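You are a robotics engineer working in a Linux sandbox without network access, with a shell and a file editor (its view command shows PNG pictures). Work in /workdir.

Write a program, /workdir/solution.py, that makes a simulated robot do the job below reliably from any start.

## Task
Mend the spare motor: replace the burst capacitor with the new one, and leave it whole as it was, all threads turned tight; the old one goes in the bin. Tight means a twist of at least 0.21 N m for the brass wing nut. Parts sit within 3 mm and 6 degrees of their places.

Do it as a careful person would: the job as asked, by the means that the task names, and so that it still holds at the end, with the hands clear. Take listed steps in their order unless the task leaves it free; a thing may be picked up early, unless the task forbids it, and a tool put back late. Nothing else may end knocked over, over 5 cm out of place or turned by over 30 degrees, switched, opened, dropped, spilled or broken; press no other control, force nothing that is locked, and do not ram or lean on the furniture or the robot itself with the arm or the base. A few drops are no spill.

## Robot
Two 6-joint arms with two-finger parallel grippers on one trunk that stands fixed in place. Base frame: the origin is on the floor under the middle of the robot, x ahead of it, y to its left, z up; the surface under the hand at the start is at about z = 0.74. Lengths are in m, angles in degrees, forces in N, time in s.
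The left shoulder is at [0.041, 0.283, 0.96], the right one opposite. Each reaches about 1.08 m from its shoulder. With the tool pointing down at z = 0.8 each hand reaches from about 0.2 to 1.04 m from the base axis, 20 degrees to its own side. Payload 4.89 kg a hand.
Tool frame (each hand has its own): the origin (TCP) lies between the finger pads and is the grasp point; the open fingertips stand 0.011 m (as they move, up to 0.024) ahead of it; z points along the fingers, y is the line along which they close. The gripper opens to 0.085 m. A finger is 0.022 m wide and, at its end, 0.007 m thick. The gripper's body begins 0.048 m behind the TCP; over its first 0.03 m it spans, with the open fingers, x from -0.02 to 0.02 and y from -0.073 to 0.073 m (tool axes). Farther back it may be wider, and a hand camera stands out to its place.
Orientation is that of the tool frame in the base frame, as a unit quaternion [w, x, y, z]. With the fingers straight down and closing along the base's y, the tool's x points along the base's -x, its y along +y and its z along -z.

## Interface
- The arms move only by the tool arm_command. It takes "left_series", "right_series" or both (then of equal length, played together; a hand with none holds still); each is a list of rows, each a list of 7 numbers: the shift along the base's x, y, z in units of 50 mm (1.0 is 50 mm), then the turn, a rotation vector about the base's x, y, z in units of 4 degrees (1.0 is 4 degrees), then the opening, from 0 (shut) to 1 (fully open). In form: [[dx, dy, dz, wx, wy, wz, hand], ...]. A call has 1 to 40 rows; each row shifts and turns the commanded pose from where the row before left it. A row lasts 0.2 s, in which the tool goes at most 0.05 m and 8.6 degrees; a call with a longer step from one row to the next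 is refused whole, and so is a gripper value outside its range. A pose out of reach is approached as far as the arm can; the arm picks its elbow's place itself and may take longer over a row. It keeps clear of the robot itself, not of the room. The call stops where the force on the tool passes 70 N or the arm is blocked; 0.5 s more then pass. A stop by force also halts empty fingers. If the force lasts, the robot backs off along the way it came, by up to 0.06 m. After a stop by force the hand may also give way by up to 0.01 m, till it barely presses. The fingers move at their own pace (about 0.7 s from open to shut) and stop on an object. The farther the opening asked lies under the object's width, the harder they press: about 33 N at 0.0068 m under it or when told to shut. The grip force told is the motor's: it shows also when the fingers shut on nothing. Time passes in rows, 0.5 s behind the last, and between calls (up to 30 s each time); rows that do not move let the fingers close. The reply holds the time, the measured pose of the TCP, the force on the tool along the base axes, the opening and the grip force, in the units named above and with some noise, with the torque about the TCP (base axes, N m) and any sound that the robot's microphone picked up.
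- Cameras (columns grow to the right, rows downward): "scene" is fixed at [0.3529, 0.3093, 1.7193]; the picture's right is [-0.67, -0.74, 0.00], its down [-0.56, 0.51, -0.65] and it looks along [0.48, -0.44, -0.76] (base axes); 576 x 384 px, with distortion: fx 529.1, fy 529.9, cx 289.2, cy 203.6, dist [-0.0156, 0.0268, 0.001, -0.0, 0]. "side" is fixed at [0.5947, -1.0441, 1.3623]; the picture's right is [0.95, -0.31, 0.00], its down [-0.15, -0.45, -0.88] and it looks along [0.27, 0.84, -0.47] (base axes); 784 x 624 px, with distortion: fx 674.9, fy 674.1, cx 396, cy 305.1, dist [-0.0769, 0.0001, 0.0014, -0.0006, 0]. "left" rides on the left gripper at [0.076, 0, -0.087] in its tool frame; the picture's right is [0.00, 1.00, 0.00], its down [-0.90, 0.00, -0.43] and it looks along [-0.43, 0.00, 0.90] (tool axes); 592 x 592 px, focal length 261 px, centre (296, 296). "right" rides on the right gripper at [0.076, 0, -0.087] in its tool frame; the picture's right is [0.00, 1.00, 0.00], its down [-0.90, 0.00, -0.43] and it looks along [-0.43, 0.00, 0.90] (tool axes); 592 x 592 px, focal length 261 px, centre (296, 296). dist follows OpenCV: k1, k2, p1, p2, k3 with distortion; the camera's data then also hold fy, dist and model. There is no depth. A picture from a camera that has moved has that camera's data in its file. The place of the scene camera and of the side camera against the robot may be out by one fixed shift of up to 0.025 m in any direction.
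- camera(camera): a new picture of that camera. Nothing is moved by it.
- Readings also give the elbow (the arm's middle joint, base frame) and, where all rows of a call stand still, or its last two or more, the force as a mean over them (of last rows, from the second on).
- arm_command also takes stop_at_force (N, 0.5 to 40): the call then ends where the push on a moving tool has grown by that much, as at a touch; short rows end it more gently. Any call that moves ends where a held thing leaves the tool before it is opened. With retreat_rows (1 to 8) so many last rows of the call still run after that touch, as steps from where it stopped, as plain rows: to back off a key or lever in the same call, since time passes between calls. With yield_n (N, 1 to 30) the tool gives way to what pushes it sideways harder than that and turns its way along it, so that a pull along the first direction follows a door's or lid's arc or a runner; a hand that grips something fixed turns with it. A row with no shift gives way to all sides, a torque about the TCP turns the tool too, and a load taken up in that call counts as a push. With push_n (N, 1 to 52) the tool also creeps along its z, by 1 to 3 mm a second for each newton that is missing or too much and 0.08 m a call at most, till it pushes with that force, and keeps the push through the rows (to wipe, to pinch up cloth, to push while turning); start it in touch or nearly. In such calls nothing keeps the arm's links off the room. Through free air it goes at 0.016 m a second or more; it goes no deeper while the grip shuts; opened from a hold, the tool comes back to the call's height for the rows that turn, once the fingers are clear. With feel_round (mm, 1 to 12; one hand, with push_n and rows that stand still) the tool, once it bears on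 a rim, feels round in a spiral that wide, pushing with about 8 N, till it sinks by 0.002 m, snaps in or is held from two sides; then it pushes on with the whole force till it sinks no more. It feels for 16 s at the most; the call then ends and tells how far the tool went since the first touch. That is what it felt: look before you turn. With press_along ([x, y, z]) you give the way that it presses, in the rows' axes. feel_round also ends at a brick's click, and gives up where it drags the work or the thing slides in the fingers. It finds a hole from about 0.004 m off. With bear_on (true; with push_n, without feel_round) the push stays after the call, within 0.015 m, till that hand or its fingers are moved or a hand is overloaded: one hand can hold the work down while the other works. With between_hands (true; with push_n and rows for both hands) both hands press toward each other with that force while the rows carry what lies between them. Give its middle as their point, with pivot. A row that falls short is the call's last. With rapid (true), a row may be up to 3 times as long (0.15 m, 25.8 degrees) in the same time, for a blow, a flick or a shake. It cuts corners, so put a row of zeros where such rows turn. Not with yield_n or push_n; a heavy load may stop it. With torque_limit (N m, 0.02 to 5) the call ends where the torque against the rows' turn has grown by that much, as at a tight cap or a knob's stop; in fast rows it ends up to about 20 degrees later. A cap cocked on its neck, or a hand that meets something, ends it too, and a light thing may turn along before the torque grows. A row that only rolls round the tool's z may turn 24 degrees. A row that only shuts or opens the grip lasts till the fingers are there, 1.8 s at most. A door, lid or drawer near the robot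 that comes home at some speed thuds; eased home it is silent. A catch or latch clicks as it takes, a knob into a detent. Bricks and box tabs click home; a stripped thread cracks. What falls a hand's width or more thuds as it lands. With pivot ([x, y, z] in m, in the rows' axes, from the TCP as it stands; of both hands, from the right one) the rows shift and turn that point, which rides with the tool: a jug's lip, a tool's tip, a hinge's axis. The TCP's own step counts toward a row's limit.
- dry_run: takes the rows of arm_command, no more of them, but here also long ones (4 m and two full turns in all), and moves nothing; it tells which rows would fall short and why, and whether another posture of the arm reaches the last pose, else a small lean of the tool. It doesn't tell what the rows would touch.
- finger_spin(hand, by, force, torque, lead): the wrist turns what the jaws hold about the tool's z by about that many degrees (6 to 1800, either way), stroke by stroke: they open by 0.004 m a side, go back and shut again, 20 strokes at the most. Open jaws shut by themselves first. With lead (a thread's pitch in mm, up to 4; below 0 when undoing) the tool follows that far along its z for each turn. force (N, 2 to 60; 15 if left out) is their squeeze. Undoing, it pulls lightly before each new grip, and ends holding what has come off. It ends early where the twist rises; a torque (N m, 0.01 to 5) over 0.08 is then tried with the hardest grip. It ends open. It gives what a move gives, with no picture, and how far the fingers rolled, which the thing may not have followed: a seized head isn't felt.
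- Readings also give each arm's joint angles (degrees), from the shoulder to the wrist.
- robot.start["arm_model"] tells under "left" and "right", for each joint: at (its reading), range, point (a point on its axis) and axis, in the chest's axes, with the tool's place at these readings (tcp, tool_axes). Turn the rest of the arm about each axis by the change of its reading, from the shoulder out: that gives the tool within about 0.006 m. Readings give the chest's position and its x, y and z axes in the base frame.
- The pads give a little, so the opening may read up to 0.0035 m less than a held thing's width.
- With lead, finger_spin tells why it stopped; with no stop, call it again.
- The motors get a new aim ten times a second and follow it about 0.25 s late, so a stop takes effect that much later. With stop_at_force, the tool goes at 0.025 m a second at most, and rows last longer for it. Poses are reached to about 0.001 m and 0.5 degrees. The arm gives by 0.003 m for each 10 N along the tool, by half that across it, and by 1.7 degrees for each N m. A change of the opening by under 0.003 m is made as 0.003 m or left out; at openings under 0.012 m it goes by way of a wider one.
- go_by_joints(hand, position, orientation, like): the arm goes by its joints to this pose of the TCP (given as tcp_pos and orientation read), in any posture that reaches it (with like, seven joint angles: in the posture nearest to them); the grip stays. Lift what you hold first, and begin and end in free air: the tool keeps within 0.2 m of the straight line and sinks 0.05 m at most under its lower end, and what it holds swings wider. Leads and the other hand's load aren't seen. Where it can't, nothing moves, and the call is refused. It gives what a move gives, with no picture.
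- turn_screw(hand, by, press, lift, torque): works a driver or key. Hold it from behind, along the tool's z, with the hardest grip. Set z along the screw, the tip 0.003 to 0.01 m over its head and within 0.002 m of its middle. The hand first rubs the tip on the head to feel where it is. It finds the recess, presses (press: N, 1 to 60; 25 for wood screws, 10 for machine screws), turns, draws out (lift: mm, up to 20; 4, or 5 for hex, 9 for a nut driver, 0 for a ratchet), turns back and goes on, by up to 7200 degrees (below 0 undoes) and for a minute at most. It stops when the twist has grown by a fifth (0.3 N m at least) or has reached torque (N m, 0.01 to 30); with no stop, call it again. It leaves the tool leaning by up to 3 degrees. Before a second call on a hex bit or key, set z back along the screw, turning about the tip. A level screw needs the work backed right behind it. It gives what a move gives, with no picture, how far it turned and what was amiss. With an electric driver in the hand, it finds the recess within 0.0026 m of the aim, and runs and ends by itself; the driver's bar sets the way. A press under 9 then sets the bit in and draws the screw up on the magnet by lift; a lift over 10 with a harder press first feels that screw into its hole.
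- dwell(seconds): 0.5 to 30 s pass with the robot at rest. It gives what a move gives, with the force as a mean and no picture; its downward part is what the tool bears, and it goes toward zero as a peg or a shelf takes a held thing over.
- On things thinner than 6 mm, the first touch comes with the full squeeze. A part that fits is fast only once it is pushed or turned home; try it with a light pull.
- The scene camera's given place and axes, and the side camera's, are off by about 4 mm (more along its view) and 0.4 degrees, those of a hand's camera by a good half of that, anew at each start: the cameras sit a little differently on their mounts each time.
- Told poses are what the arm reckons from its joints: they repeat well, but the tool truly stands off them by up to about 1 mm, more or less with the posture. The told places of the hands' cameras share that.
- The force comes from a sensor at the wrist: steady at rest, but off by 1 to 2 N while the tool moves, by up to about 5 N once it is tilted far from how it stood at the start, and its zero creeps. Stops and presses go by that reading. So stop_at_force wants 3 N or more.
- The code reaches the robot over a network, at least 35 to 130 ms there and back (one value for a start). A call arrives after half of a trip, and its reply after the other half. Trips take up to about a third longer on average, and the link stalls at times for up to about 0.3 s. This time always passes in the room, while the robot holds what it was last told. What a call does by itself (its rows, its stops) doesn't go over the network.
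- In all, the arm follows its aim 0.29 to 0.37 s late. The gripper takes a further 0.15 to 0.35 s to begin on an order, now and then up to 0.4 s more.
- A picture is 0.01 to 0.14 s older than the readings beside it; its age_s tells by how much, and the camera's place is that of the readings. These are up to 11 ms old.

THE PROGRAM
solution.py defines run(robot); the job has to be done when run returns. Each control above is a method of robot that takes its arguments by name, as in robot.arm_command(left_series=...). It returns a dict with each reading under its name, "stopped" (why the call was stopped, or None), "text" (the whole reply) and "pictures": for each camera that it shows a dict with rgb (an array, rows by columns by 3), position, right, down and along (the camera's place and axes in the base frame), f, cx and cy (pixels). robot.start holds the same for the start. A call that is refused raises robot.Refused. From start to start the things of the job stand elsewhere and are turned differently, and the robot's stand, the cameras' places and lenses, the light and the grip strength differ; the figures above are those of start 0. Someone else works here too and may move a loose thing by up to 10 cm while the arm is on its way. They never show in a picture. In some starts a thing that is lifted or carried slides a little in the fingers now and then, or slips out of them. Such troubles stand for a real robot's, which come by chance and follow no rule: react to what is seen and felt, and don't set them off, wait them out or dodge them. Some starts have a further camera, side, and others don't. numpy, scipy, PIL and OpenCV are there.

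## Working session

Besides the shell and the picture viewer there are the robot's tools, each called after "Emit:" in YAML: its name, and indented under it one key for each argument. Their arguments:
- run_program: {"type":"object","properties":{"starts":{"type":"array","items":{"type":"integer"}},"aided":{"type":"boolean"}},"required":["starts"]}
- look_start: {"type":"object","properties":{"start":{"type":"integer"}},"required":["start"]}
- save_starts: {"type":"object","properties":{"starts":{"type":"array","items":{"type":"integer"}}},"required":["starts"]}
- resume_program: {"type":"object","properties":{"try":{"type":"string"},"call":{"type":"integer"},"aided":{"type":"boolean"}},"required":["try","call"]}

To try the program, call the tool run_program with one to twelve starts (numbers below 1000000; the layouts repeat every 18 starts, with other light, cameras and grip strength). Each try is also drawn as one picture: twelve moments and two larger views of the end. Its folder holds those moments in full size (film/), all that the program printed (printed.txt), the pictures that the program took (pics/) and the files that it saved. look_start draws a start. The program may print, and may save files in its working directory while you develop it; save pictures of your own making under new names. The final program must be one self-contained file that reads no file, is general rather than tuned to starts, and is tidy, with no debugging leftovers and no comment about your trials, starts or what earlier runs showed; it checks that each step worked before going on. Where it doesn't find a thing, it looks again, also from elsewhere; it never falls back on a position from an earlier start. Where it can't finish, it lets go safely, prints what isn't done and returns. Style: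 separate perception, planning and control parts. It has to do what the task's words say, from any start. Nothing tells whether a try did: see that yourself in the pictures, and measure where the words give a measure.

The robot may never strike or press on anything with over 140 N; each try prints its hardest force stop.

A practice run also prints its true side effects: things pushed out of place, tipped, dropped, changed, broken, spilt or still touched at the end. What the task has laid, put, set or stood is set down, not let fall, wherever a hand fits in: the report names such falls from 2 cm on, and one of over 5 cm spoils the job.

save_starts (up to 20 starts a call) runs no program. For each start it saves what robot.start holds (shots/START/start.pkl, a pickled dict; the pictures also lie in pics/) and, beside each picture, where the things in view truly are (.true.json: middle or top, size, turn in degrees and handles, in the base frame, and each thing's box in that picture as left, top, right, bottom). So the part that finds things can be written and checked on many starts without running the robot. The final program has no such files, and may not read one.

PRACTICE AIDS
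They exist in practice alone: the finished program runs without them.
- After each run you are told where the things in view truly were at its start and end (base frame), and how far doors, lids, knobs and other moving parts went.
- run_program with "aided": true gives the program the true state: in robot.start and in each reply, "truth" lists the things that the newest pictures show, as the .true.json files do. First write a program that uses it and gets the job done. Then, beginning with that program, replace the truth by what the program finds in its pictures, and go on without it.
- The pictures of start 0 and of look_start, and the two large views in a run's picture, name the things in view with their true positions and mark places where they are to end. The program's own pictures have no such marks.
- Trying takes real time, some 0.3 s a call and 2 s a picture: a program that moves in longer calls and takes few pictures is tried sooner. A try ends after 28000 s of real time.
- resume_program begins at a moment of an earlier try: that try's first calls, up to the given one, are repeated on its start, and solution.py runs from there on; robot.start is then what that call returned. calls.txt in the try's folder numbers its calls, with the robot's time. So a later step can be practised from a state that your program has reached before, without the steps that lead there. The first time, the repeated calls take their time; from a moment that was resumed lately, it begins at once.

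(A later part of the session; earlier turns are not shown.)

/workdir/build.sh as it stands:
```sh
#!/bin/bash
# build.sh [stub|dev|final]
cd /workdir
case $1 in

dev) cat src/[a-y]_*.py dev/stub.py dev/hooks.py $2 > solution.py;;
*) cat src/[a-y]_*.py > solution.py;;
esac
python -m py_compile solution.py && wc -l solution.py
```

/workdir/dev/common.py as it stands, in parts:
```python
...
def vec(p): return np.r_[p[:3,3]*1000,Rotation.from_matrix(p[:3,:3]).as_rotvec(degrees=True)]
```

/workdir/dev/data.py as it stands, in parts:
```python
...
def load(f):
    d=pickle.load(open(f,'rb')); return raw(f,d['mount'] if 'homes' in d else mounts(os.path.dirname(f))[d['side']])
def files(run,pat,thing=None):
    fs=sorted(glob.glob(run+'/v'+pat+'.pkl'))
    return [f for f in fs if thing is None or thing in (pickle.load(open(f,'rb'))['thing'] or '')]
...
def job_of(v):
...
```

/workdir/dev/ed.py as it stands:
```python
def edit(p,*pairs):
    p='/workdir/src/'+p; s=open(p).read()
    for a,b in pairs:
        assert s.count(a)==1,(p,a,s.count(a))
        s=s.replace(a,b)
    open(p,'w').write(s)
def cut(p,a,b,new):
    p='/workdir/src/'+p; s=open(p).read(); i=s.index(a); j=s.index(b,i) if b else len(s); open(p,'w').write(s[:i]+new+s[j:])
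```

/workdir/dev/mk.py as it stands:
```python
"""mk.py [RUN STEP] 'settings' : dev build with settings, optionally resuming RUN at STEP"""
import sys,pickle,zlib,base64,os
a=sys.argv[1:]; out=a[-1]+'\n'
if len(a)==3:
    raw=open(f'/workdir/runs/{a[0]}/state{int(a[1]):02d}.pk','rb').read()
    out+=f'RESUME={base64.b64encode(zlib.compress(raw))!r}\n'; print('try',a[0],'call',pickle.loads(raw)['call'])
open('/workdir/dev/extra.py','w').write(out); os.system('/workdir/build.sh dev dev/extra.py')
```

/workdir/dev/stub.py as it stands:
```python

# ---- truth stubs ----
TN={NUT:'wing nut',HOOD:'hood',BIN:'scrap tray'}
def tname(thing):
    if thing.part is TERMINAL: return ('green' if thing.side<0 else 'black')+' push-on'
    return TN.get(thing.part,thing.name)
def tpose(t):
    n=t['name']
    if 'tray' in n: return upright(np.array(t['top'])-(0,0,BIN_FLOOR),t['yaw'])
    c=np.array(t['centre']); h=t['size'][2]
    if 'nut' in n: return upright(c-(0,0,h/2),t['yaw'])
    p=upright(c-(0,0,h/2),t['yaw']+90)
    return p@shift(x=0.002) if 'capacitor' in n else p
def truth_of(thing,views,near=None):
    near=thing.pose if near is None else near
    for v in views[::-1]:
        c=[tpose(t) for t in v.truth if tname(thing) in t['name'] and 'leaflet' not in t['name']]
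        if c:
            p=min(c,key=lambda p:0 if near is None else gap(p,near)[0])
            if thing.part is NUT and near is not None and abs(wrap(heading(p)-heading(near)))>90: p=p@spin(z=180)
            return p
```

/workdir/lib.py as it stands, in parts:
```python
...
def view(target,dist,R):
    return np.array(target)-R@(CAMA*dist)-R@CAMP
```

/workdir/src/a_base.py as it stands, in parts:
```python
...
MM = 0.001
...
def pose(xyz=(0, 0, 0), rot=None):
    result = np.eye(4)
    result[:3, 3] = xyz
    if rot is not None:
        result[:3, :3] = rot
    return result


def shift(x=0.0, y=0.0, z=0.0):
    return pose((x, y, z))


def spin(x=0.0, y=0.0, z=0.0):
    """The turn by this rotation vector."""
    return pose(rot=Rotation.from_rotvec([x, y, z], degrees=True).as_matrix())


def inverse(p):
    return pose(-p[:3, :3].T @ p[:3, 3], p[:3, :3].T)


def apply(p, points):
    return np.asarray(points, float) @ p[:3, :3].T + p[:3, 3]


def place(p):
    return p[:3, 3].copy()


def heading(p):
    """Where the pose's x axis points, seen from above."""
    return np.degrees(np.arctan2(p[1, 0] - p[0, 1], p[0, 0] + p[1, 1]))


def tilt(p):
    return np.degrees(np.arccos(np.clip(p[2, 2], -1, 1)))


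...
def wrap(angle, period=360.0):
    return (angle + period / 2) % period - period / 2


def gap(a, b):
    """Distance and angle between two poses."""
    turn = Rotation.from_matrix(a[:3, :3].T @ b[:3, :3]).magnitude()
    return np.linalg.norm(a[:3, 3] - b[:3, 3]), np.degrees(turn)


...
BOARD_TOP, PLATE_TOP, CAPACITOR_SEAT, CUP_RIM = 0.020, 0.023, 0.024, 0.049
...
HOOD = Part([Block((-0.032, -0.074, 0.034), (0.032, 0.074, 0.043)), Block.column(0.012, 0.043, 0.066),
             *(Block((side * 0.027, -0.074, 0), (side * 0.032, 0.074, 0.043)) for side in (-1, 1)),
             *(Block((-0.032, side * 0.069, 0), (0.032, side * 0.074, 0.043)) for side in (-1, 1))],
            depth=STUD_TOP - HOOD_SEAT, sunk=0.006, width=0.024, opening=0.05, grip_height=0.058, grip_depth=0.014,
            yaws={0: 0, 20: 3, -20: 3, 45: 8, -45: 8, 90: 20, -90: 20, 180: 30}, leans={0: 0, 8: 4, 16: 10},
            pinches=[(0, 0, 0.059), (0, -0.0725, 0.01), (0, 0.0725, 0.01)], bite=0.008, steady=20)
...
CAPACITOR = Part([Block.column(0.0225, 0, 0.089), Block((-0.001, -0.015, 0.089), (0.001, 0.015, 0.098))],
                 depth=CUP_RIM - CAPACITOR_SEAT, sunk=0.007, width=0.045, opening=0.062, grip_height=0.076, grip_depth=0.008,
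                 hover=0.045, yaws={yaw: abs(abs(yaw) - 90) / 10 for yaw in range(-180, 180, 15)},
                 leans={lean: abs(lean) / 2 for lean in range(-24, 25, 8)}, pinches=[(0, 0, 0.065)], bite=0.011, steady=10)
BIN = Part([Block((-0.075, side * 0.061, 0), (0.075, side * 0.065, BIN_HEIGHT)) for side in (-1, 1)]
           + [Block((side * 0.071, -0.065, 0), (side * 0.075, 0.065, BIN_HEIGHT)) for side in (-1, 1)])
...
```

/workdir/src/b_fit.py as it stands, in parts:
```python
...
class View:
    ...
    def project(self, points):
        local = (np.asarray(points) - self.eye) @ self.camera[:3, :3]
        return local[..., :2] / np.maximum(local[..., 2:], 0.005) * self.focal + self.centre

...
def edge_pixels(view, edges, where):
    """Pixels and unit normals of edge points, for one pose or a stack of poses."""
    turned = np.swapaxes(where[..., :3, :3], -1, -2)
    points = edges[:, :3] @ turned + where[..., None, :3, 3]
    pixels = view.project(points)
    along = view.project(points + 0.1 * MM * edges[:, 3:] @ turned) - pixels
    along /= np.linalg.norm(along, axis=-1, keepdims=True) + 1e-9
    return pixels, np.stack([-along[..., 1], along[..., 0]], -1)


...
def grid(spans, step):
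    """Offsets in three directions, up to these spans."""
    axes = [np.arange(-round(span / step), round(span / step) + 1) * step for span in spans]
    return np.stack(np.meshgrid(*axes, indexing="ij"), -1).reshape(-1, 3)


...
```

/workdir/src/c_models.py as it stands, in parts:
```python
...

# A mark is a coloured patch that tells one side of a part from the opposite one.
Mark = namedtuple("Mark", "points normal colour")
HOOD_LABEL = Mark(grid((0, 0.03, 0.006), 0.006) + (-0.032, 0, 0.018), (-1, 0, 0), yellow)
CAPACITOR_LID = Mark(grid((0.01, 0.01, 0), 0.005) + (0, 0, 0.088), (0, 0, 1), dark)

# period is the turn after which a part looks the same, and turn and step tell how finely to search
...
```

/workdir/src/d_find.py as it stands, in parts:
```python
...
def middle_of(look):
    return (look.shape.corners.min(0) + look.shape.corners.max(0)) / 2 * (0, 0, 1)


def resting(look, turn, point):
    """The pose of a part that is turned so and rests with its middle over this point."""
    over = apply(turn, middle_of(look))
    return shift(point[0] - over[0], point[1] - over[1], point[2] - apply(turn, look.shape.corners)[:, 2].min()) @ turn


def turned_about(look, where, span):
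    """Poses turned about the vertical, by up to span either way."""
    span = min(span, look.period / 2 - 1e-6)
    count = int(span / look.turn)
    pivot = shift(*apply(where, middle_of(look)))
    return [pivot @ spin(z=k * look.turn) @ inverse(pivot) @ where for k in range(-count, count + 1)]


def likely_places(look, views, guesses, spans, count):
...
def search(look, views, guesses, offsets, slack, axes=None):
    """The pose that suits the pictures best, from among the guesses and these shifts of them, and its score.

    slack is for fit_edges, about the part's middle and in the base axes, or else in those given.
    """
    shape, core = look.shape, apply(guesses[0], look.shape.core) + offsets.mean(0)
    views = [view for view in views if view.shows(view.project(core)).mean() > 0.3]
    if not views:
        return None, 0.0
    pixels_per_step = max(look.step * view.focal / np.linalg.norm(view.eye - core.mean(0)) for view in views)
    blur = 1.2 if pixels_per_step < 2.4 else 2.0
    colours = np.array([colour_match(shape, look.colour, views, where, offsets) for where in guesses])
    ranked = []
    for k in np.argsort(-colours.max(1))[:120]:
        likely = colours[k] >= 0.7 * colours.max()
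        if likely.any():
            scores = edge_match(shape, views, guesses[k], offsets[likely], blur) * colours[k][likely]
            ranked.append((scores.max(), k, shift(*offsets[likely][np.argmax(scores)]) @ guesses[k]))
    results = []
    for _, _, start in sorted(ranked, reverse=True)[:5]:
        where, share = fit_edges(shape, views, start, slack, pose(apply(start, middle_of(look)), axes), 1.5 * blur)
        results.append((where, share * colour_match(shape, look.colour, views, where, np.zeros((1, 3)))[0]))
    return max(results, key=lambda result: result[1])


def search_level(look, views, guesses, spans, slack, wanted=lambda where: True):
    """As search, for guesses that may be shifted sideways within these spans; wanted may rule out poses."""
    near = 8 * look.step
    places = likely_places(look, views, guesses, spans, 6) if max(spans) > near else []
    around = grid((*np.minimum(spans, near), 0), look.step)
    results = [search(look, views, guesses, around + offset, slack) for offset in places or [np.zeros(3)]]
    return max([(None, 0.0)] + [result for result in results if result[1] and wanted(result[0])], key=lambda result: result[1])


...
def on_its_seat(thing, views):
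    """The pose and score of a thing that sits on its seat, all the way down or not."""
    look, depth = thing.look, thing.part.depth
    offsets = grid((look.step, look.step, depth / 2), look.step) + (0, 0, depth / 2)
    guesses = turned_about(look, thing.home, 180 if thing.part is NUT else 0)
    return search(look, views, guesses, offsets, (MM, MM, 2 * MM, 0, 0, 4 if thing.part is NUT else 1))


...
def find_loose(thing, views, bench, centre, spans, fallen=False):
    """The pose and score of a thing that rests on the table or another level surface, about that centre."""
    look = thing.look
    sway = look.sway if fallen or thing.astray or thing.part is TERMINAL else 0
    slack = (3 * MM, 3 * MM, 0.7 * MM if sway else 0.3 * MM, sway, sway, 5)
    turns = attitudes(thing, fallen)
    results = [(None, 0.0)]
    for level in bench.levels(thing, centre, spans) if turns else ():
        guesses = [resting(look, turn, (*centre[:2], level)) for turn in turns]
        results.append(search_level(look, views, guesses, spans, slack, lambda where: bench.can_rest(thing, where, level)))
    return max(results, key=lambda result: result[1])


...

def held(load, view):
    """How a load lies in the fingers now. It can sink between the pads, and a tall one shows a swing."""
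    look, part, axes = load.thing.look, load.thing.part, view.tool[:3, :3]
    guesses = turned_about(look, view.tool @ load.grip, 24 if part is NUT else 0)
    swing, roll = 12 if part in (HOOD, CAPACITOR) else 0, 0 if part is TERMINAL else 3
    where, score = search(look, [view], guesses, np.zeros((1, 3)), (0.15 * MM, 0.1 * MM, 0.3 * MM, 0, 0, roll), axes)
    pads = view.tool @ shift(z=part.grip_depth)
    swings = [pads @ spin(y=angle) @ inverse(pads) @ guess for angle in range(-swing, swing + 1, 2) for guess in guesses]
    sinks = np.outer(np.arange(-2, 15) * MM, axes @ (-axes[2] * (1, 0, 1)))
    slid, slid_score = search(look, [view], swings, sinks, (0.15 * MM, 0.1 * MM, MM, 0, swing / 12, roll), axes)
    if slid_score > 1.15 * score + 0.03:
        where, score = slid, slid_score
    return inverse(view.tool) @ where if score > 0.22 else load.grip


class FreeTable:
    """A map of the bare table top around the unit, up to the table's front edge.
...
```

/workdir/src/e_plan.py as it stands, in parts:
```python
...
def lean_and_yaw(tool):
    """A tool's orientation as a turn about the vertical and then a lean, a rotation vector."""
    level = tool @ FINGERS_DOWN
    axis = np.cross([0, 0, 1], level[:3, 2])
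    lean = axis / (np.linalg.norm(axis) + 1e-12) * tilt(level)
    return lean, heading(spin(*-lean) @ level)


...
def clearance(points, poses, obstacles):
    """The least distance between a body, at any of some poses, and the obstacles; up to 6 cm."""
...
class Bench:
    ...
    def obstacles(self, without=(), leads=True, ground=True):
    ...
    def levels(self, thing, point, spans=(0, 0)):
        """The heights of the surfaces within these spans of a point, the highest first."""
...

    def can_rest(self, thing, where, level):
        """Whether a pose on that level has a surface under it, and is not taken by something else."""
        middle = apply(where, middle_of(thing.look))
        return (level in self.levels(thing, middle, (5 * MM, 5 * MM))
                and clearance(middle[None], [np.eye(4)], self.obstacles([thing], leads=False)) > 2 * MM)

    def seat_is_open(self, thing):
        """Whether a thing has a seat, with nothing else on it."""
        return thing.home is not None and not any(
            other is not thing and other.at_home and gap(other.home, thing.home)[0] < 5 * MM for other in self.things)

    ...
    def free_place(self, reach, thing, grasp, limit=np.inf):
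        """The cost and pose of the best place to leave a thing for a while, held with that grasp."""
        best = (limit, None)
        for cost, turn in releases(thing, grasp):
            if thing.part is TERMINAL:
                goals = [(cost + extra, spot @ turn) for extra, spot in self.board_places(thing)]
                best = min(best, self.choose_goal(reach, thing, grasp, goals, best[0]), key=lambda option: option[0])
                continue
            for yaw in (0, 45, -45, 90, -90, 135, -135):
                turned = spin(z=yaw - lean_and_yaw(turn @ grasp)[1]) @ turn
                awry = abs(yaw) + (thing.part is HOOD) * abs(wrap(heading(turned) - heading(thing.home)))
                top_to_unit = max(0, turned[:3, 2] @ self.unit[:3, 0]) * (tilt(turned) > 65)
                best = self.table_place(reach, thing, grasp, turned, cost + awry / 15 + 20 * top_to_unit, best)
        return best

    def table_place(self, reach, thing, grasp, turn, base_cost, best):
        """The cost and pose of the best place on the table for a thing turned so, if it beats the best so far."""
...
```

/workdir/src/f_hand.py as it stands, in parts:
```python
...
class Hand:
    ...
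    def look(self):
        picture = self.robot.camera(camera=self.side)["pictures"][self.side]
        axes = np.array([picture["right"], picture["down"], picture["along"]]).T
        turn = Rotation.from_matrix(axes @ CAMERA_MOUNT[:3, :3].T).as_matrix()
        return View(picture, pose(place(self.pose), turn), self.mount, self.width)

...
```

View /workdir/v/a.png

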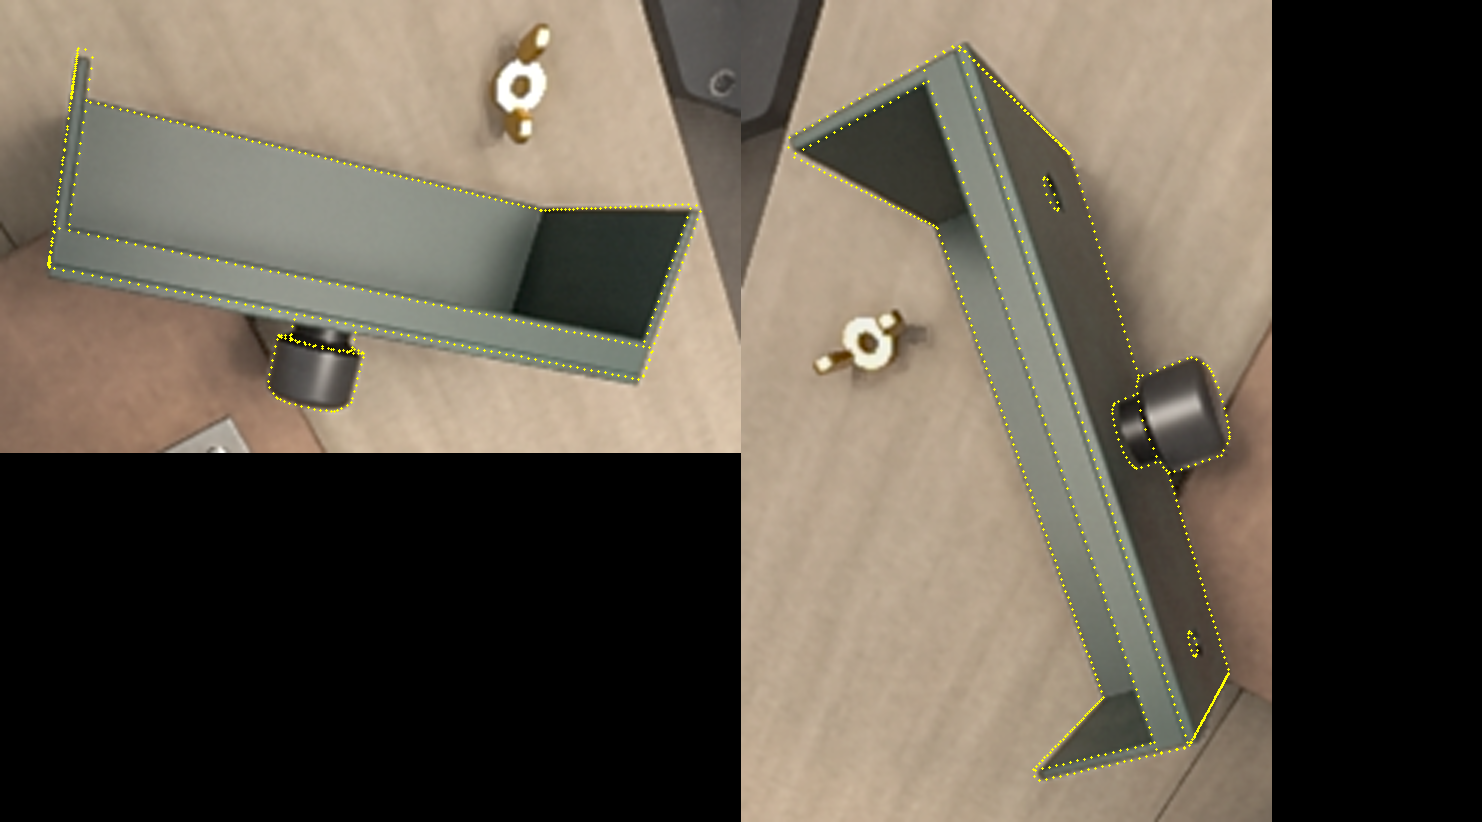

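```bash
cd /workdir && cat > dev/t28.py <<'E'
exec(open('/workdir/dev/data.py').read())
R='/workdir/runs/038_start2'
W=pickle.load(open('/workdir/dev/w38.pk','rb'))
for pat,spans in (('01[56]*',(0.13,0.13)),('0[12][7890]*',(0.3,0.55))):
    fs=files(R,pat)
    if spans[0]>0.2: fs=[f for f in fs if 17<=int(os.path.basename(f)[1:4])<=20]
    vs=[load(f) for f in fs]
    j=job_of(vs[0]); thing=j.hood; thing.astray=True; look=thing.look; b=j.bench
    centre=apply(thing.pose,middle_of(look)) if spans[0]<0.2 else place(b.unit)
    for fall in [np.eye(4)]+list(look.falls):
        t0=time.time()
        g=[resting(look,spin(z=yaw)@fall,(*centre[:2],b.table_z+0.01)) for yaw in np.arange(0,360,6)]
        w,s=search_level(look,vs,g,spans,(5*MM,5*MM,5*MM,10,10,5))
        t1=time.time()
        if w is None: print('none'); continue
        m=apply(w,middle_of(look))
        turns=[spin(*l)@pose(rot=w[:3,:3]) for l in grid((16,16,8),8)]
        g=[shift(*(m-apply(t,middle_of(look))))@t for t in turns]
        w2,s2=search(look,vs,g,grid((4*look.step,)*3,2*look.step),(5*MM,5*MM,5*MM,10,10,5))
        print(vec(fall)[3:],round(s,2),np.round(gap(w,W),3),f'{t1-t0:.1f}s',round(s2,2),w2 is not None and np.round(gap(w2,W),3),f'{time.time()-t1:.1f}s')
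E
python dev/t28.py
```

```text
[0. 0. 0.] 0.17 [ 0.03 75.25] 2.8s 0.22 [ 0.04 72.95] 0.7s
[  -0. -133.   -0.] 0.17 [  0.28 137.91] 2.6s 0.23 [  0.29 126.37] 0.6s
[  0. -90.   0.] 0.3 [  0.05 179.68] 2.4s 0.3 [  0.05 179.69] 0.5s
[ 0. 90.  0.] 0.32 [  0.   174.42] 2.6s 0.46 [  0. 180.] 0.6s
[  0. 133.   0.] 0.18 [  0.23 167.96] 3.0s 0.2 [  0.24 172.81] 0.5s
[-90.   0.   0.] 0.24 [  0.27 152.63] 3.3s 0.32 [  0.27 164.23] 0.3s
[90.  0.  0.] 0.15 [  0.28 171.27] 3.1s 0.16 [  0.27 165.96] 0.6s
[0. 0. 0.] 0.33 [  0.58 112.88] 5.5s 0.32 [  0.59 101.94] 0.6s
[  -0. -133.   -0.] 0.34 [ 0.49 59.16] 4.4s 0.44 [ 0.52 71.54] 0.6s
[  0. -90.   0.] 0.45 [0.   3.17] 3.7s 0.47 [0.   2.42] 1.1s
[ 0. 90.  0.] 0.27 [  0.61 164.06] 4.5s 0.4 [  0.61 144.74] 0.3s
[  0. 133.   0.] 0.35 [  0.53 136.81] 4.7s 0.37 [  0.51 131.99] 0.5s
[-90.   0.   0.] 0.24 [  0.53 134.1 ] 4.8s 0.26 [  0.54 158.48] 0.6s
[90.  0.  0.] 0.33 [ 0.51 93.08] 4.3s 0.4 [ 0.52 89.93] 0.3s
```

```bash
cd /workdir && cat > /tmp/e.py <<'E'
exec(open('/workdir/dev/ed.py').read())
edit('d_find.py',
('''def turned_about(look, where, span):
    """Poses turned about the vertical, by up to span either way."""
    span = min(span, look.period / 2 - 1e-6)
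    count = int(span / look.turn)
    pivot = shift(*apply(where, middle_of(look)))
    return [pivot @ spin(z=k * look.turn) @ inverse(pivot) @ where for k in range(-count, count + 1)]
''','''def turned(look, where, turns):
    """Poses turned about the part's middle by each of these rotation vectors."""
    pivot = shift(*apply(where, middle_of(look)))
    return [pivot @ spin(*turn) @ inverse(pivot) @ where for turn in turns]


def turned_about(look, where, span):
    """Poses turned about the vertical, by up to span either way."""
    count = int(min(span, look.period / 2 - 1e-6) / look.turn)
    return turned(look, where, [(0, 0, k * look.turn) for k in range(-count, count + 1)])


def best_of(results):
    """The best of some (pose, score) pairs."""
    return max([(None, 0.0), *results], key=lambda result: result[1])
'''),
('''    return max(results, key=lambda result: result[1])


def search_level''','''    return best_of(results)


def search_level'''),
('''    return max([(None, 0.0)] + [result for result in results if result[1] and wanted(result[0])], key=lambda result: result[1])
''','''    return best_of((where, score) for where, score in results if score and wanted(where))
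'''),
('''    pivot = shift(*apply(where, middle_of(look)))
    near, far = sorted((where, pivot @ spin(z=180) @ inverse(pivot) @ where),
                       key=lambda option: -apply(inverse(option), view.eye) @ look.mark.normal)
''','''    near, far = sorted((where, where @ look.mark.flip), key=lambda option: -apply(inverse(option), view.eye) @ look.mark.normal)
'''),
('''    results = [(None, 0.0)]
    for level in''','''    results = []
    for level in'''),
)
cut('d_find.py','''    return max(results, key=lambda result: result[1])


def find(thing''','def held(','''    return best_of(results)


def find_aslant(thing, views, bench, centre, spans, seated):
    """The pose and score of a thing that has caught on the board's edge, or about the pose seated on its seat."""
    look, slack = thing.look, (5 * MM, 5 * MM, 5 * MM, 10, 10, 5)
    roughs, results = [seated], []
    for fall in [np.eye(4), *look.falls]:
        guesses = [resting(look, spin(z=yaw) @ fall, (*centre[:2], bench.table_z + BOARD_TOP / 2)) for yaw in range(0, 360, 6)]
        roughs.append(search_level(look, views, guesses, spans, slack, lambda where: bench.has_room(thing, where))[0])
    for rough in (rough for rough in roughs if rough is not None):
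        guesses = turned(look, rough, grid((16, 16, 8), 8))
        results.append(search(look, views, guesses, grid((4 * look.step,) * 3, 2 * look.step), slack))
    return best_of(results)


def find(thing, views, bench, centre, spans):
    """Where a thing is, within these spans of the centre; None if it does not show there."""
    results, seated = [find_loose(thing, views, bench, centre, spans)], None
    if bench.seat_is_open(thing) and (np.abs(place(thing.home) - centre)[:2] < np.add(spans, 0.02)).all():
        results.append(on_its_seat(thing, views))
        seated = results[-1][0]
    if thing.astray or best_of(results)[1] < 0.35:
        where, score = find_loose(thing, views, bench, centre, spans, fallen=True)
        results.append((where, score - 0.03))
    if thing.astray and thing.part in (HOOD, CAPACITOR) and best_of(results)[1] < 0.4:
        where, score = find_aslant(thing, views, bench, centre, spans, seated)
        results.append((where, score - 0.06))
    where, score = best_of(results)
    return where if score > 0.3 else None


''')
edit('c_models.py',
('''# A mark is a coloured patch that tells one side of a part from the opposite one.
Mark = namedtuple("Mark", "points normal colour")
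HOOD_LABEL = Mark(grid((0, 0.03, 0.006), 0.006) + (-0.032, 0, 0.018), (-1, 0, 0), yellow)
CAPACITOR_LID = Mark(grid((0.01, 0.01, 0), 0.005) + (0, 0, 0.088), (0, 0, 1), dark)
''','''# A mark is a coloured patch that tells one side of a part from the opposite one; flip swaps the two.
Mark = namedtuple("Mark", "points normal colour flip")
HOOD_LABEL = Mark(grid((0, 0.03, 0.006), 0.006) + (-0.032, 0, 0.018), (-1, 0, 0), yellow, spin(z=180))
CAPACITOR_LID = Mark(grid((0.01, 0.01, 0), 0.005) + (0, 0, 0.088), (0, 0, 1), dark, shift(z=0.088) @ spin(x=180))
'''))
edit('e_plan.py',
('''    def can_rest(self, thing, where, level):
        """Whether a pose on that level has a surface under it, and is not taken by something else."""
        middle = apply(where, middle_of(thing.look))
        return (level in self.levels(thing, middle, (5 * MM, 5 * MM))
                and clearance(middle[None], [np.eye(4)], self.obstacles([thing], leads=False)) > 2 * MM)
''','''    def has_room(self, thing, where):
        """Whether a pose is not taken by something else."""
        return clearance(middle_of(thing.look)[None], [where], self.obstacles([thing], leads=False)) > 2 * MM

    def can_rest(self, thing, where, level):
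        """Whether a pose on that level is free and has a surface under it."""
        return level in self.levels(thing, apply(where, middle_of(thing.look)), (5 * MM, 5 * MM)) and self.has_room(thing, where)
'''),
('''                turned = spin(z=yaw - lean_and_yaw(turn @ grasp)[1]) @ turn
                awry = abs(yaw) + (thing.part is HOOD) * abs(wrap(heading(turned) - heading(thing.home)))
                top_to_unit = max(0, turned[:3, 2] @ self.unit[:3, 0]) * (tilt(turned) > 65)
                best = self.table_place(reach, thing, grasp, turned, cost''','''                lie = spin(z=yaw - lean_and_yaw(turn @ grasp)[1]) @ turn
                awry = abs(yaw) + (thing.part is HOOD) * abs(wrap(heading(lie) - heading(thing.home)))
                top_to_unit = max(0, lie[:3, 2] @ self.unit[:3, 0]) * (tilt(lie) > 65)
                best = self.table_place(reach, thing, grasp, lie, cost'''))
edit('b_fit.py',('''    turned = np.swapaxes(where[..., :3, :3], -1, -2)
    points = edges[:, :3] @ turned + where[..., None, :3, 3]
    pixels = view.project(points)
    along = view.project(points + 0.1 * MM * edges[:, 3:] @ turned) - pixels''','''    axes = np.swapaxes(where[..., :3, :3], -1, -2)
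    points = edges[:, :3] @ axes + where[..., None, :3, 3]
    pixels = view.project(points)
    along = view.project(points + 0.1 * MM * edges[:, 3:] @ axes) - pixels'''))
E
python /tmp/e.py && cat > dev/t29.py <<'E'
exec(open('/workdir/dev/data.py').read())
R='/workdir/runs/038_start2'
W=pickle.load(open('/workdir/dev/w38.pk','rb'))
st=pickle.load(open(R+'/state11.pk','rb'))
for lo,hi,spans in ((15,16,(0.015,0.015)),(15,16,(0.13,0.13)),(17,20,(0.3,0.55)),(21,24,(0.3,0.55)),(25,28,(0.3,0.55))):
    fs=[f for f in files(R,'0*') if lo<=int(os.path.basename(f)[1:4])<=hi]
    vs=[load(f) for f in fs]
    j=job_of(vs[0]); thing=j.hood; thing.astray=True; look=thing.look; b=j.bench
    b.free_table=FreeTable.__new__(FreeTable); b.free_table.__dict__.update(st['free'])
    centre=apply(thing.pose,middle_of(look)) if spans[0]<0.2 else place(b.unit)
    t0=time.time(); w=find(thing,vs,b,centre,spans)
    print(spans,w is not None and (np.round(gap(w,W),3),np.round(gap(w@spin(z=180),W),3)),f'{time.time()-t0:.0f}s')
E
python dev/t29.py
```

```text
(0.015, 0.015) False 9s
(0.13, 0.13) (array([  0., 180.]), array([0.  , 1.63])) 51s
(0.3, 0.55) (array([0.  , 2.42]), array([  0.  , 179.97])) 75s
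(0.3, 0.55) (array([0.  , 2.23]), array([  0.  , 179.94])) 57s
(0.3, 0.55) False 76s
```

```bash
cd /workdir && grep -n "STEP\|DROP\|TROUBLE" runs/038_start2/log.txt | head -12; tail -3 runs/038_start2/solution.py | cut -c1-200; python dev/mk.py 038_start2 51 'LAST=11'
```

```text
1:STEP 11 put the hood back call 301 state 11
18:  DROP hood [ 681.8 -177.1  937.6] y-0.2 t0 row 12/22 unit frame [ -74. -176.  196.]
20:  TROUBLE the hood slipped out of the fingers
22:STEP 11 put the hood back call 317 state 31
71:  DROP hood [ 709.  -113.2  937.7] y-76.8 t2 row 22/34 unit frame [ -47. -112.  196.]
73:  TROUBLE the hood slipped out of the fingers
75:STEP 11 put the hood back call 360 state 51
115:  TROUBLE the hood is not to be seen
117:STEP 11 put the hood back call 395 state 71
157:  TROUBLE the hood is not to be seen
159:STEP 11 put the hood back call 430 state 91
199:  TROUBLE the hood is not to be seen
Hand.play=_play
DROPS={11:4}; FRACS=[0.55,0.65,0.75,0.85]; LAST=11; ATTEMPTS=9
RESUME=b'eJztXQtYFOX6Xy4iiqYlUnYhijyKHi8JnSz5ZrwlIkqoVNpBuS4uhUALPKboX80Dam2HzPXpITI1b8dLpGYeNHN90MzDQdQ00UOiaIYKiGaoScp/fqtr47aXWdjdmd39fs/zK5mZnZnvnff3fd/7fu/OzvFc8pS7TItZ6p4qz8wseYY6wkflmRifmqoe08d
2093 solution.py
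try 038_start2 call 360
```

Emit:
resume_program:
  try: "038_start2"
  call: 360
  aided: true

```text
start 2: the program ran to its end; ended at 1126 s after 66 calls; force stops 0; side effects: none; picture: runs/040_start2/film.png
truly, at the start (base frame, m): new capacitor middle [0.748, -0.175, 0.789], turned -61.0 degrees; green terminal hood middle [0.755, 0.0, 0.881], turned -90.0 degrees; brass wing nut middle [0.755, 0.056, 0.9], turned -90.0 degrees; brass wing nut middle [0.755, -0.056, 0.9], turned -90.0 degrees; burst capacitor middle [0.753, 0.0, 0.813], turned -90.0 degrees; scrap tray top [0.809, 0.324, 0.744], turned -87.0 degrees; green motor lead middle [0.81, -0.055, 0.829]
truly, at the end (base frame, m): new capacitor middle [0.753, 0.0, 0.813], turned -90.0 degrees; green terminal hood middle [0.754, -0.001, 0.881], turned -90.0 degrees; black push-on terminal middle [0.755, 0.012, 0.866], turned -91.0 degrees; green push-on terminal middle [0.755, -0.012, 0.866], turned -90.0 degrees; brass wing nut middle [0.633, 0.107, 0.749], turned 0.0 degrees; brass wing nut middle [0.589, -0.104, 0.749], turned -79.0 degrees; burst capacitor middle [0.818, 0.335, 0.793], turned -89.0 degrees; scrap tray top [0.809, 0.324, 0.744], turned -87.0 degrees
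```

```bash
cd /workdir && grep "STEP\|TROUBLE\|find\|held\|adjusted" runs/040_start2/log.txt | cut -c1-200; cat dev/x_fall.txt
```

```text
STEP 11 put the hood back call 360 state 11
  find hood (0.015, 0.015) None [0.07, 0.09, 0.14, 0.18, 0.07, 0.09, 0.14, 0.18, 0.09, 0.14, 0.11, 0.09, 0.13, 0.31] 10.4s 
  find hood (0.13, 0.13) [ 651.7 -141.9  792.6] y-134.5 t132 [0.09, 0.09, 0.13, 0.07, 0.09, 0.07, 0.08, 0.13, 0.07, 0.09, 0.26, 0.06, 0.45, 0.09] 23.9s ERR [ 0.9 -0.2  0.3] -0.5
  find hood (0.015, 0.015) [ 652.  -141.7  792.4] y-134.0 t132 [0.51, 0.66] 1.6s ERR [ 1.  -0.1 -0.1] 0.0
  adjusted hood [ 651.1 -142.3  792.4] y-134.2 t132 [0.7] 0.1s ERR [ 0.2 -0.7 -0.1] -0.2
  held hood [-0.3 -0.2 -0.2] 0.2 [0.61, 0.66] 0.2s ERR [ 0.7 -0.6 -0.8] -0.5
  find hood (0.015, 0.015) [ 678.7 -312.9  772.8] y0.1 t90 [0.17, 0.45] 1.0s ERR [-0.4 -1.   0.4] 0.1
  adjusted hood [ 679.4 -312.8  772.8] y0.2 t90 [0.74] 0.1s ERR [ 0.3 -1.   0.4] 0.2
  held hood [ 0.3 -0.  -0.7] 0.1 [0.67, 0.69] 0.2s ERR [ 0.7 -1.   0.9] -0.1
  find hood (0.015, 0.015) [ 646.1 -264.6  741.7] y0.0 t0 [0.82] 0.5s ERR [ 0.1 -0.6  1.7] 0.0
  adjusted hood [ 646.3 -264.6  741.7] y0.0 t0 [0.78] 0.1s ERR [ 0.3 -0.6  1.7] 0.0
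  held hood [-0.1  0.1  0.3] 0.1 [0.81, 0.82] 0.3s ERR [ 0.6 -0.8  2. ] -0.1
  find hood (0.015, 0.015) [755.3  -1.7 849.8] y-0.0 t0 [0.34, 0.33, 0.31, 0.78] 1.5s ERR [ 1.3 -0.7  1.8] -0.0
def _steps2(self):
    _steps(self); _STEP[0]=1
    def exp():
        thing={t.name:t for t in self.bench.things}[THING]; rng=_RNG[0]
        goals=[(0,thing.home@spin(z=y)) for y in (range(-120,121,30) if thing.part is NUT else [0])]
        for i,(lean,height) in enumerate(FALLS+[(None,None)]):
            for k in range(3):
                try:
                    if k: self.recover()
                    _MA[0]=0; self.make_ready(thing,goals); print(i,'ready after',_MA[0],'moves; try',k,'t',round(self.hand.reading['time']))
                    if lean is not None: self.take(thing,goals); self.lift()
                    break
                except Trouble: pass
            else: return
            if lean is None: return
            hand=self.hand
            spot=apply(self.bench.unit,(*SPOT,height)); turn=tool_down((0,0,0),hand.reach.bearing(tool_down(spot))+rng.uniform(-YAW,YAW),lean)
            where=turn@hand.load.grip; where=resting(thing.look,pose(rot=where[:3,:3]),spot)
            self.travel(hand.tool_for(where)); hand.load=None; hand.play([0.085],4); log('  DROP',i); hand.back_off()
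            thing.pose,thing.astray=upright((*spot[:2],self.bench.table_z)),True
    return [('exp',exp)]
Job.steps=_steps2
_MA=[0]; _ma0=Worker.move_aside
def _ma(self,thing): _MA[0]+=1; print('    move_aside tilt',round(tilt(thing.pose)),np.round(apply(inverse(self.bench.unit),place(thing.pose))*1000)); return _ma0(self,thing)
Worker.move_aside=_ma
ATTEMPTS=1
```

```bash
cd /workdir && python dev/mk.py 'DROPS={7:1,8:1}; LAST=8; SEED=1'
```

```text
2092 solution.py
```

Emit:
run_program:
  starts: [6,7,8,9]
  aided: true

```text
start 6: the program ran to its end; ended at 760 s after 309 calls; force stops 0; side effects: none; picture: runs/041_start6/film.png
truly, at the start (base frame, m): new capacitor middle [0.616, -0.158, 0.789], turned 143.0 degrees; green terminal hood middle [0.755, -0.05, 0.881], turned -90.0 degrees; brass wing nut middle [0.755, 0.006, 0.9], turned -90.0 degrees; brass wing nut middle [0.755, -0.106, 0.9], turned -90.0 degrees; burst capacitor middle [0.753, -0.05, 0.813], turned -90.0 degrees; scrap tray top [0.744, 0.282, 0.744], turned -57.0 degrees
truly, at the end (base frame, m): new capacitor middle [0.753, -0.05, 0.813], turned -90.0 degrees; green terminal hood middle [0.645, -0.314, 0.773], turned -90.0 degrees; black push-on terminal middle [0.769, 0.08, 0.774], turned -104.0 degrees; green push-on terminal middle [0.766, -0.182, 0.774], turned -76.0 degrees; brass wing nut middle [0.632, 0.058, 0.749], turned 1.0 degrees; brass wing nut middle [0.754, -0.278, 0.749], turned -180.0 degrees; burst capacitor middle [0.743, 0.28, 0.793], turned -90.0 degrees; scrap tray top [0.744, 0.282, 0.744], turned -57.0 degrees; bin middle [0.744, 0.282, 0.765], turned -57.0 degrees
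  drop burst capacitor [-0.  0. 71.]
  trouble: the burst capacitor slipped out of the fingers 549
  drop new capacitor [-132.  -34.   81.]
  trouble: the new capacitor slipped out of the fingers 694

start 7: the program ran to its end; ended at 982 s after 395 calls; force stops 0; side effects: none; picture: runs/041_start7/film.png
truly, at the start (base frame, m): new capacitor middle [0.725, -0.314, 0.789], turned -18.0 degrees; green terminal hood middle [0.805, -0.1, 0.881], turned -90.0 degrees; brass wing nut middle [0.805, -0.044, 0.9], turned -90.0 degrees; brass wing nut middle [0.805, -0.156, 0.9], turned -90.0 degrees; burst capacitor middle [0.803, -0.1, 0.813], turned -90.0 degrees; scrap tray top [0.815, 0.179, 0.744], turned -100.0 degrees; bin middle [0.815, 0.179, 0.765], turned -100.0 degrees; black motor lead middle [0.86, -0.046, 0.829]
truly, at the end (base frame, m): new capacitor middle [0.725, -0.314, 0.789], turned -18.0 degrees; green terminal hood middle [0.838, -0.389, 0.773], turned -90.0 degrees; black push-on terminal middle [0.816, 0.03, 0.774], turned -104.0 degrees; green push-on terminal middle [0.814, -0.231, 0.774], turned -76.0 degrees; brass wing nut middle [0.683, 0.008, 0.749], turned -180.0 degrees; brass wing nut middle [0.671, -0.16, 0.749], turned 180.0 degrees; burst capacitor middle [0.813, 0.179, 0.793], turned -90.0 degrees; scrap tray top [0.815, 0.179, 0.744], turned -100.0 degrees
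  drop burst capacitor [ 10. 279.  76.]
  trouble: the burst capacitor slipped out of the fingers 522
  trouble: the bin is not to be seen 607
  trouble: the bin is not to be seen 697
  trouble: the bin is not to be seen 788
  trouble: the bin is not to be seen 879
  trouble: the bin is not to be seen 969
Stopped because the bin is not to be seen. Not done: put the burst capacitor in the bin; seat the new capacitor.

start 8: the program ran to its end; ended at 1395 s after 404 calls; force stops 0; side effects: start burst was dropped, not set down; picture: runs/041_start8/film.png
truly, at the start (base frame, m): new capacitor middle [0.662, -0.042, 0.789], turned -46.0 degrees; green terminal hood middle [0.755, -0.1, 0.881], turned -90.0 degrees; brass wing nut middle [0.755, -0.044, 0.9], turned -90.0 degrees; brass wing nut middle [0.755, -0.156, 0.9], turned -90.0 degrees; burst capacitor middle [0.753, -0.1, 0.813], turned -90.0 degrees; scrap tray top [0.841, 0.245, 0.744], turned -112.0 degrees
truly, at the end (base frame, m): new capacitor middle [0.658, -0.038, 0.789], turned -48.0 degrees; green terminal hood middle [0.646, -0.364, 0.773], turned -90.0 degrees; black push-on terminal middle [0.767, 0.031, 0.774], turned -104.0 degrees; green push-on terminal middle [0.767, -0.231, 0.774], turned -76.0 degrees; brass wing nut middle [0.656, 0.091, 0.749], turned 180.0 degrees; brass wing nut middle [0.632, -0.207, 0.749], turned 3.0 degrees; burst capacitor middle [0.209, -0.051, 0.07], turned -107.0 degrees; scrap tray top [0.841, 0.245, 0.744], turned -112.0 degrees
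  trouble: the right wing nut slipped out of the fingers 251
  drop burst capacitor [  1.  -1. 164.]
  trouble: the burst capacitor slipped out of the fingers 567
  trouble: the burst capacitor is not to be seen 730
  trouble: the burst capacitor is not to be seen 921
  trouble: the burst capacitor is not to be seen 1108
  trouble: the burst capacitor is not where it was 1199
  trouble: the burst capacitor is not to be seen 1361
Stopped because the burst capacitor is not to be seen. Not done: put the burst capacitor in the bin; seat the new capacitor.

start 9: the program ran to its end; ended at 902 s after 377 calls; force stops 0; side effects: none; picture: runs/041_start9/film.png
truly, at the start (base frame, m): new capacitor middle [0.728, -0.283, 0.789], turned 179.0 degrees; green terminal hood middle [0.755, -0.05, 0.881], turned -90.0 degrees; brass wing nut middle [0.755, 0.006, 0.9], turned -90.0 degrees; brass wing nut middle [0.755, -0.106, 0.9], turned -90.0 degrees; burst capacitor middle [0.753, -0.05, 0.813], turned -90.0 degrees; scrap tray top [0.864, 0.227, 0.744], turned -113.0 degrees; black motor lead middle [0.81, 0.004, 0.829]; green motor lead middle [0.81, -0.105, 0.829]
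truly, at the end (base frame, m): new capacitor middle [0.753, -0.051, 0.813], turned -90.0 degrees; green terminal hood middle [0.646, 0.214, 0.773], turned -90.0 degrees; black push-on terminal middle [0.768, 0.08, 0.774], turned -104.0 degrees; green push-on terminal middle [0.765, -0.182, 0.774], turned -75.0 degrees; brass wing nut middle [0.635, 0.057, 0.749], turned 0.0 degrees; brass wing nut middle [0.633, -0.158, 0.749], turned 180.0 degrees; burst capacitor middle [0.865, 0.224, 0.793], turned 15.0 degrees; scrap tray top [0.864, 0.227, 0.744], turned -113.0 degrees
  trouble: the left wing nut slipped out of the fingers 378
  drop burst capacitor [-130.   -1.   86.]
  trouble: the burst capacitor slipped out of the fingers 583
  drop new capacitor [ -27. -235.   20.]
  trouble: the right hand was stopped in row 16 (right hand): the force on the tool changed by as much as was asked; the  818
```

```bash
cd /workdir && grep "STEP 7\|TROUBLE\|find bin" runs/041_start7/log.txt | cut -c1-170 | head -8; cat > /tmp/e.py <<'E'
exec(open('/workdir/dev/ed.py').read())
edit('e_plan.py',
('''        """Whether a pose is not taken by something else."""
        return clearance(middle_of(thing.look)[None], [where], self.obstacles([thing], leads=False)) > 2 * MM
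''','''        """Whether a pose is not taken by something else; the bin may have anything in it."""
        without = self.things if thing.part is BIN else [thing]
        return clearance(middle_of(thing.look)[None], [where], self.obstacles(without, leads=False)) > 2 * MM
'''))
E
python /tmp/e.py; grep -B6 -A12 "TROUBLE the right wing nut slipped" runs/041_start8/log.txt | cut -c1-220; grep -B5 -A6 "TROUBLE the left wing nut slipped" runs/041_start9/log.txt | cut -c1-220; grep "STEP" runs/041_start7/log.txt | tail -6 | head -2
```

```text
  find bin (0.3, 0.55) [814.5 177.1 740.3] y79.3 t0 [0.28, 0.09, 0.05, 0.05, 0.09, 0.28, 0.09, 0.07, 0.11, 0.05, 0.05, 0.53, 0.1, 0.14] 6.3s ERR [-0.5 -1.9  0.3] -0.7
  find bin (0.015, 0.015) [815.5 179.8 738. ] y79.6 t0 [0.64] 0.2s ERR [ 0.5  0.8 -2. ] -0.4
STEP 7 put the burst capacitor in the bin call 206 state 7
  find bin (0.015, 0.015) [815.3 179.6 738. ] y79.6 t0 [0.71] 0.2s ERR [ 0.3  0.6 -2. ] -0.4
  TROUBLE the burst capacitor slipped out of the fingers
STEP 7 put the burst capacitor in the bin call 218 state 27
  find bin (0.015, 0.015) None [0.62] 0.2s 
  find bin (0.13, 0.13) None [0.22, 0.06, 0.04, 0.62, 0.09, 0.08] 0.7s 
241 r remove_nut>lift p=[ 755.4 -156.8  935.1] e=[-0.1 -0.2  0.3] yaw=100.0 lean=[-0.3 -0. ] F=[-0.5, 0.6, -0.9] Mz=-0.01 w=12.0 h=17.9  
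248 r remove_nut>park>set_down>bring>travel p=[ 633.8 -207.9  790. ] e=[-0.3  1.3  0.8] yaw=0.3 lean=[0.1 0. ] F=[-0.2, 1.1, -0.5] Mz=0.01 w=12.0 h=-127.2  
  LOOK 019_r_remove_nut-bring right wing nut [([0.755, -0.044, 0.9], -90.0, 0), ([0.633, -0.208, 0.772], -20.0, 0)]
  held right wing nut [-0.   0.1 -0.1] 21.6 [0.63, 0.63] 0.1s ERR [0.8 0.2 1.1] -1.2
250 r remove_nut>park>set_down>bring>creep p=[ 634.1 -207.9  782.1] e=[0. 0. 0.] yaw=21.7 lean=[ 0.1 -0.1] F=[0.2, 0.2, -0.1] Mz=0.03 w=0.0 h=-134.9  the held thing left the tool; the commanded pose is now the 
251 r remove_nut>park>set_down>bring>creep p=[ 634.1 -208.   782.1] e=[0. 0. 0.] yaw=21.6 lean=[ 0.1 -0.1] F=[0.0, 0.2, 0.0] Mz=0.04 w=0.0 h=-134.9  the held thing left the tool; the commanded pose is now the 
  TROUBLE the right wing nut slipped out of the fingers
254 r recover>back_off p=[ 633.7 -208.   822.2] e=[-0.4  0.   0.1] yaw=21.6 lean=[0.1 0. ] F=[-0.1, 0.8, -0.2] Mz=-0.01 w=0.0   
STEP 2 take off the right wing nut call 103 state 22
256 r remove_nut>examine>views_of>travel p=[ 649.5 -180.8  850. ] e=[-0.3 -0.   0.1] yaw=59.8 lean=[0.1 0.1] F=[-0.7, 0.9, -1.1] Mz=0.01 w=85.3   
  LOOK 020_r_remove_nut-examine right wing nut [([0.755, -0.044, 0.9], -90.0, 0), ([0.632, -0.207, 0.749], 3.0, 0)]
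262 r remove_nut>examine>views_of>travel p=[ 650.1 -235.2  849.9] e=[ 0.3 -0.3 -0. ] yaw=-60.1 lean=[ 0.1 -0.1] F=[-0.1, 0.3, -0.6] Mz=0.03 w=85.3   
  LOOK 021_r_remove_nut-examine right wing nut [([0.755, -0.044, 0.9], -90.0, 0), ([0.632, -0.207, 0.749], 3.0, 0)]
  find right wing nut (0.015, 0.015) [ 632.9 -207.9  740. ] y3.5 t0 [0.66, 0.66, 0.19, 0.19, 0.16] 1.3s ERR [ 0.9 -0.9 -0. ] 0.5
STEP 3 take off the left wing nut call 107 state 3
269 r remove_nut>examine>views_of>travel p=[ 770.8  -17.2 1001. ] e=[-0.4  0.5  0.1] yaw=60.1 lean=[-0.   0.3] F=[-0.4, 0.4, 0.0] Mz=0.0 w=85.3   
  LOOK 022_r_remove_nut-examine left wing nut [([0.755, -0.044, 0.9], -90.0, 0), ([0.632, -0.207, 0.749], 3.0, 0)]
273 r remove_nut>examine>views_of>travel p=[ 771.4  -71.3 1000.4] e=[ 0.2  0.5 -0.5] yaw=-59.7 lean=[0.3 0.1] F=[0.1, 1.3, -0.4] Mz=0.02 w=85.3   
  LOOK 023_r_remove_nut-examine left wing nut [([0.755, -0.044, 0.9], -90.0, 0), ([0.632, -0.207, 0.749], 3.0, 0)]
372 l remove_nut>unscrew>comes_free p=[755.    5.9 929.4] e=[0.2 0.3 0.8] yaw=68.5 lean=[0.1 0.1] F=[0.4, -0.2, 2.1] Mz=0.03 w=3.1 h=12.1  
374 l remove_nut>lift p=[755.1   5.9 929.5] e=[ 0.3  0.3 -5.1] yaw=68.5 lean=[0.1 0.1] F=[0.2, -0.7, -14.1] Mz=0.02 w=3.1 h=12.2  
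375 l remove_nut>lift p=[755.1   5.8 929.5] e=[ 0.3  0.2 -5.1] yaw=68.5 lean=[0.2 0.1] F=[2.6, 1.3, -25.3] Mz=0.02 w=3.1 h=12.2  
377 l remove_nut>lift p=[753.7   5.5 946. ] e=[0. 0. 0.] yaw=68.0 lean=[-0.2 -0.3] F=[0.6, 0.8, 0.2] Mz=0.0 w=0.0 h=28.7  the held thing left the tool; the commanded pose is now the 
378 l remove_nut>lift p=[753.8   5.5 946. ] e=[0.1 0.  0. ] yaw=68.0 lean=[-0.2 -0.3] F=[0.3, 1.0, -0.6] Mz=-0.01 w=0.0 h=28.7  
  TROUBLE the left wing nut slipped out of the fingers
381 l recover>back_off p=[753.4   5.7 985.6] e=[-0.4  0.2 -0.4] yaw=68.0 lean=[-0.2 -0.3] F=[0.6, -0.2, -0.9] Mz=-0.02 w=0.0   
STEP 3 take off the left wing nut call 168 state 23
383 l remove_nut>examine>views_of>travel p=[ 769.6   32.8 1000.7] e=[ 0.   0.3 -0.4] yaw=59.9 lean=[ 0. -0.] F=[-0.2, 0.0, -0.5] Mz=-0.01 w=85.3   
  LOOK 023_l_remove_nut-examine left wing nut [([0.755, 0.006, 0.905], 68.0, 0), ([0.633, -0.158, 0.749], 180.0, 0)]
387 l remove_nut>examine>views_of>travel p=[ 769.8  -21.5 1000.8] e=[ 0.2  0.2 -0.3] yaw=-59.7 lean=[-0.1  0.1] F=[0.8, 0.7, -0.1] Mz=0.0 w=85.3   
  LOOK 024_l_remove_nut-examine left wing nut [([0.755, 0.006, 0.905], 68.0, 0), ([0.633, -0.158, 0.749], 180.0, 0)]
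STEP 7 put the burst capacitor in the bin call 206 state 7
STEP 7 put the burst capacitor in the bin call 218 state 27
```

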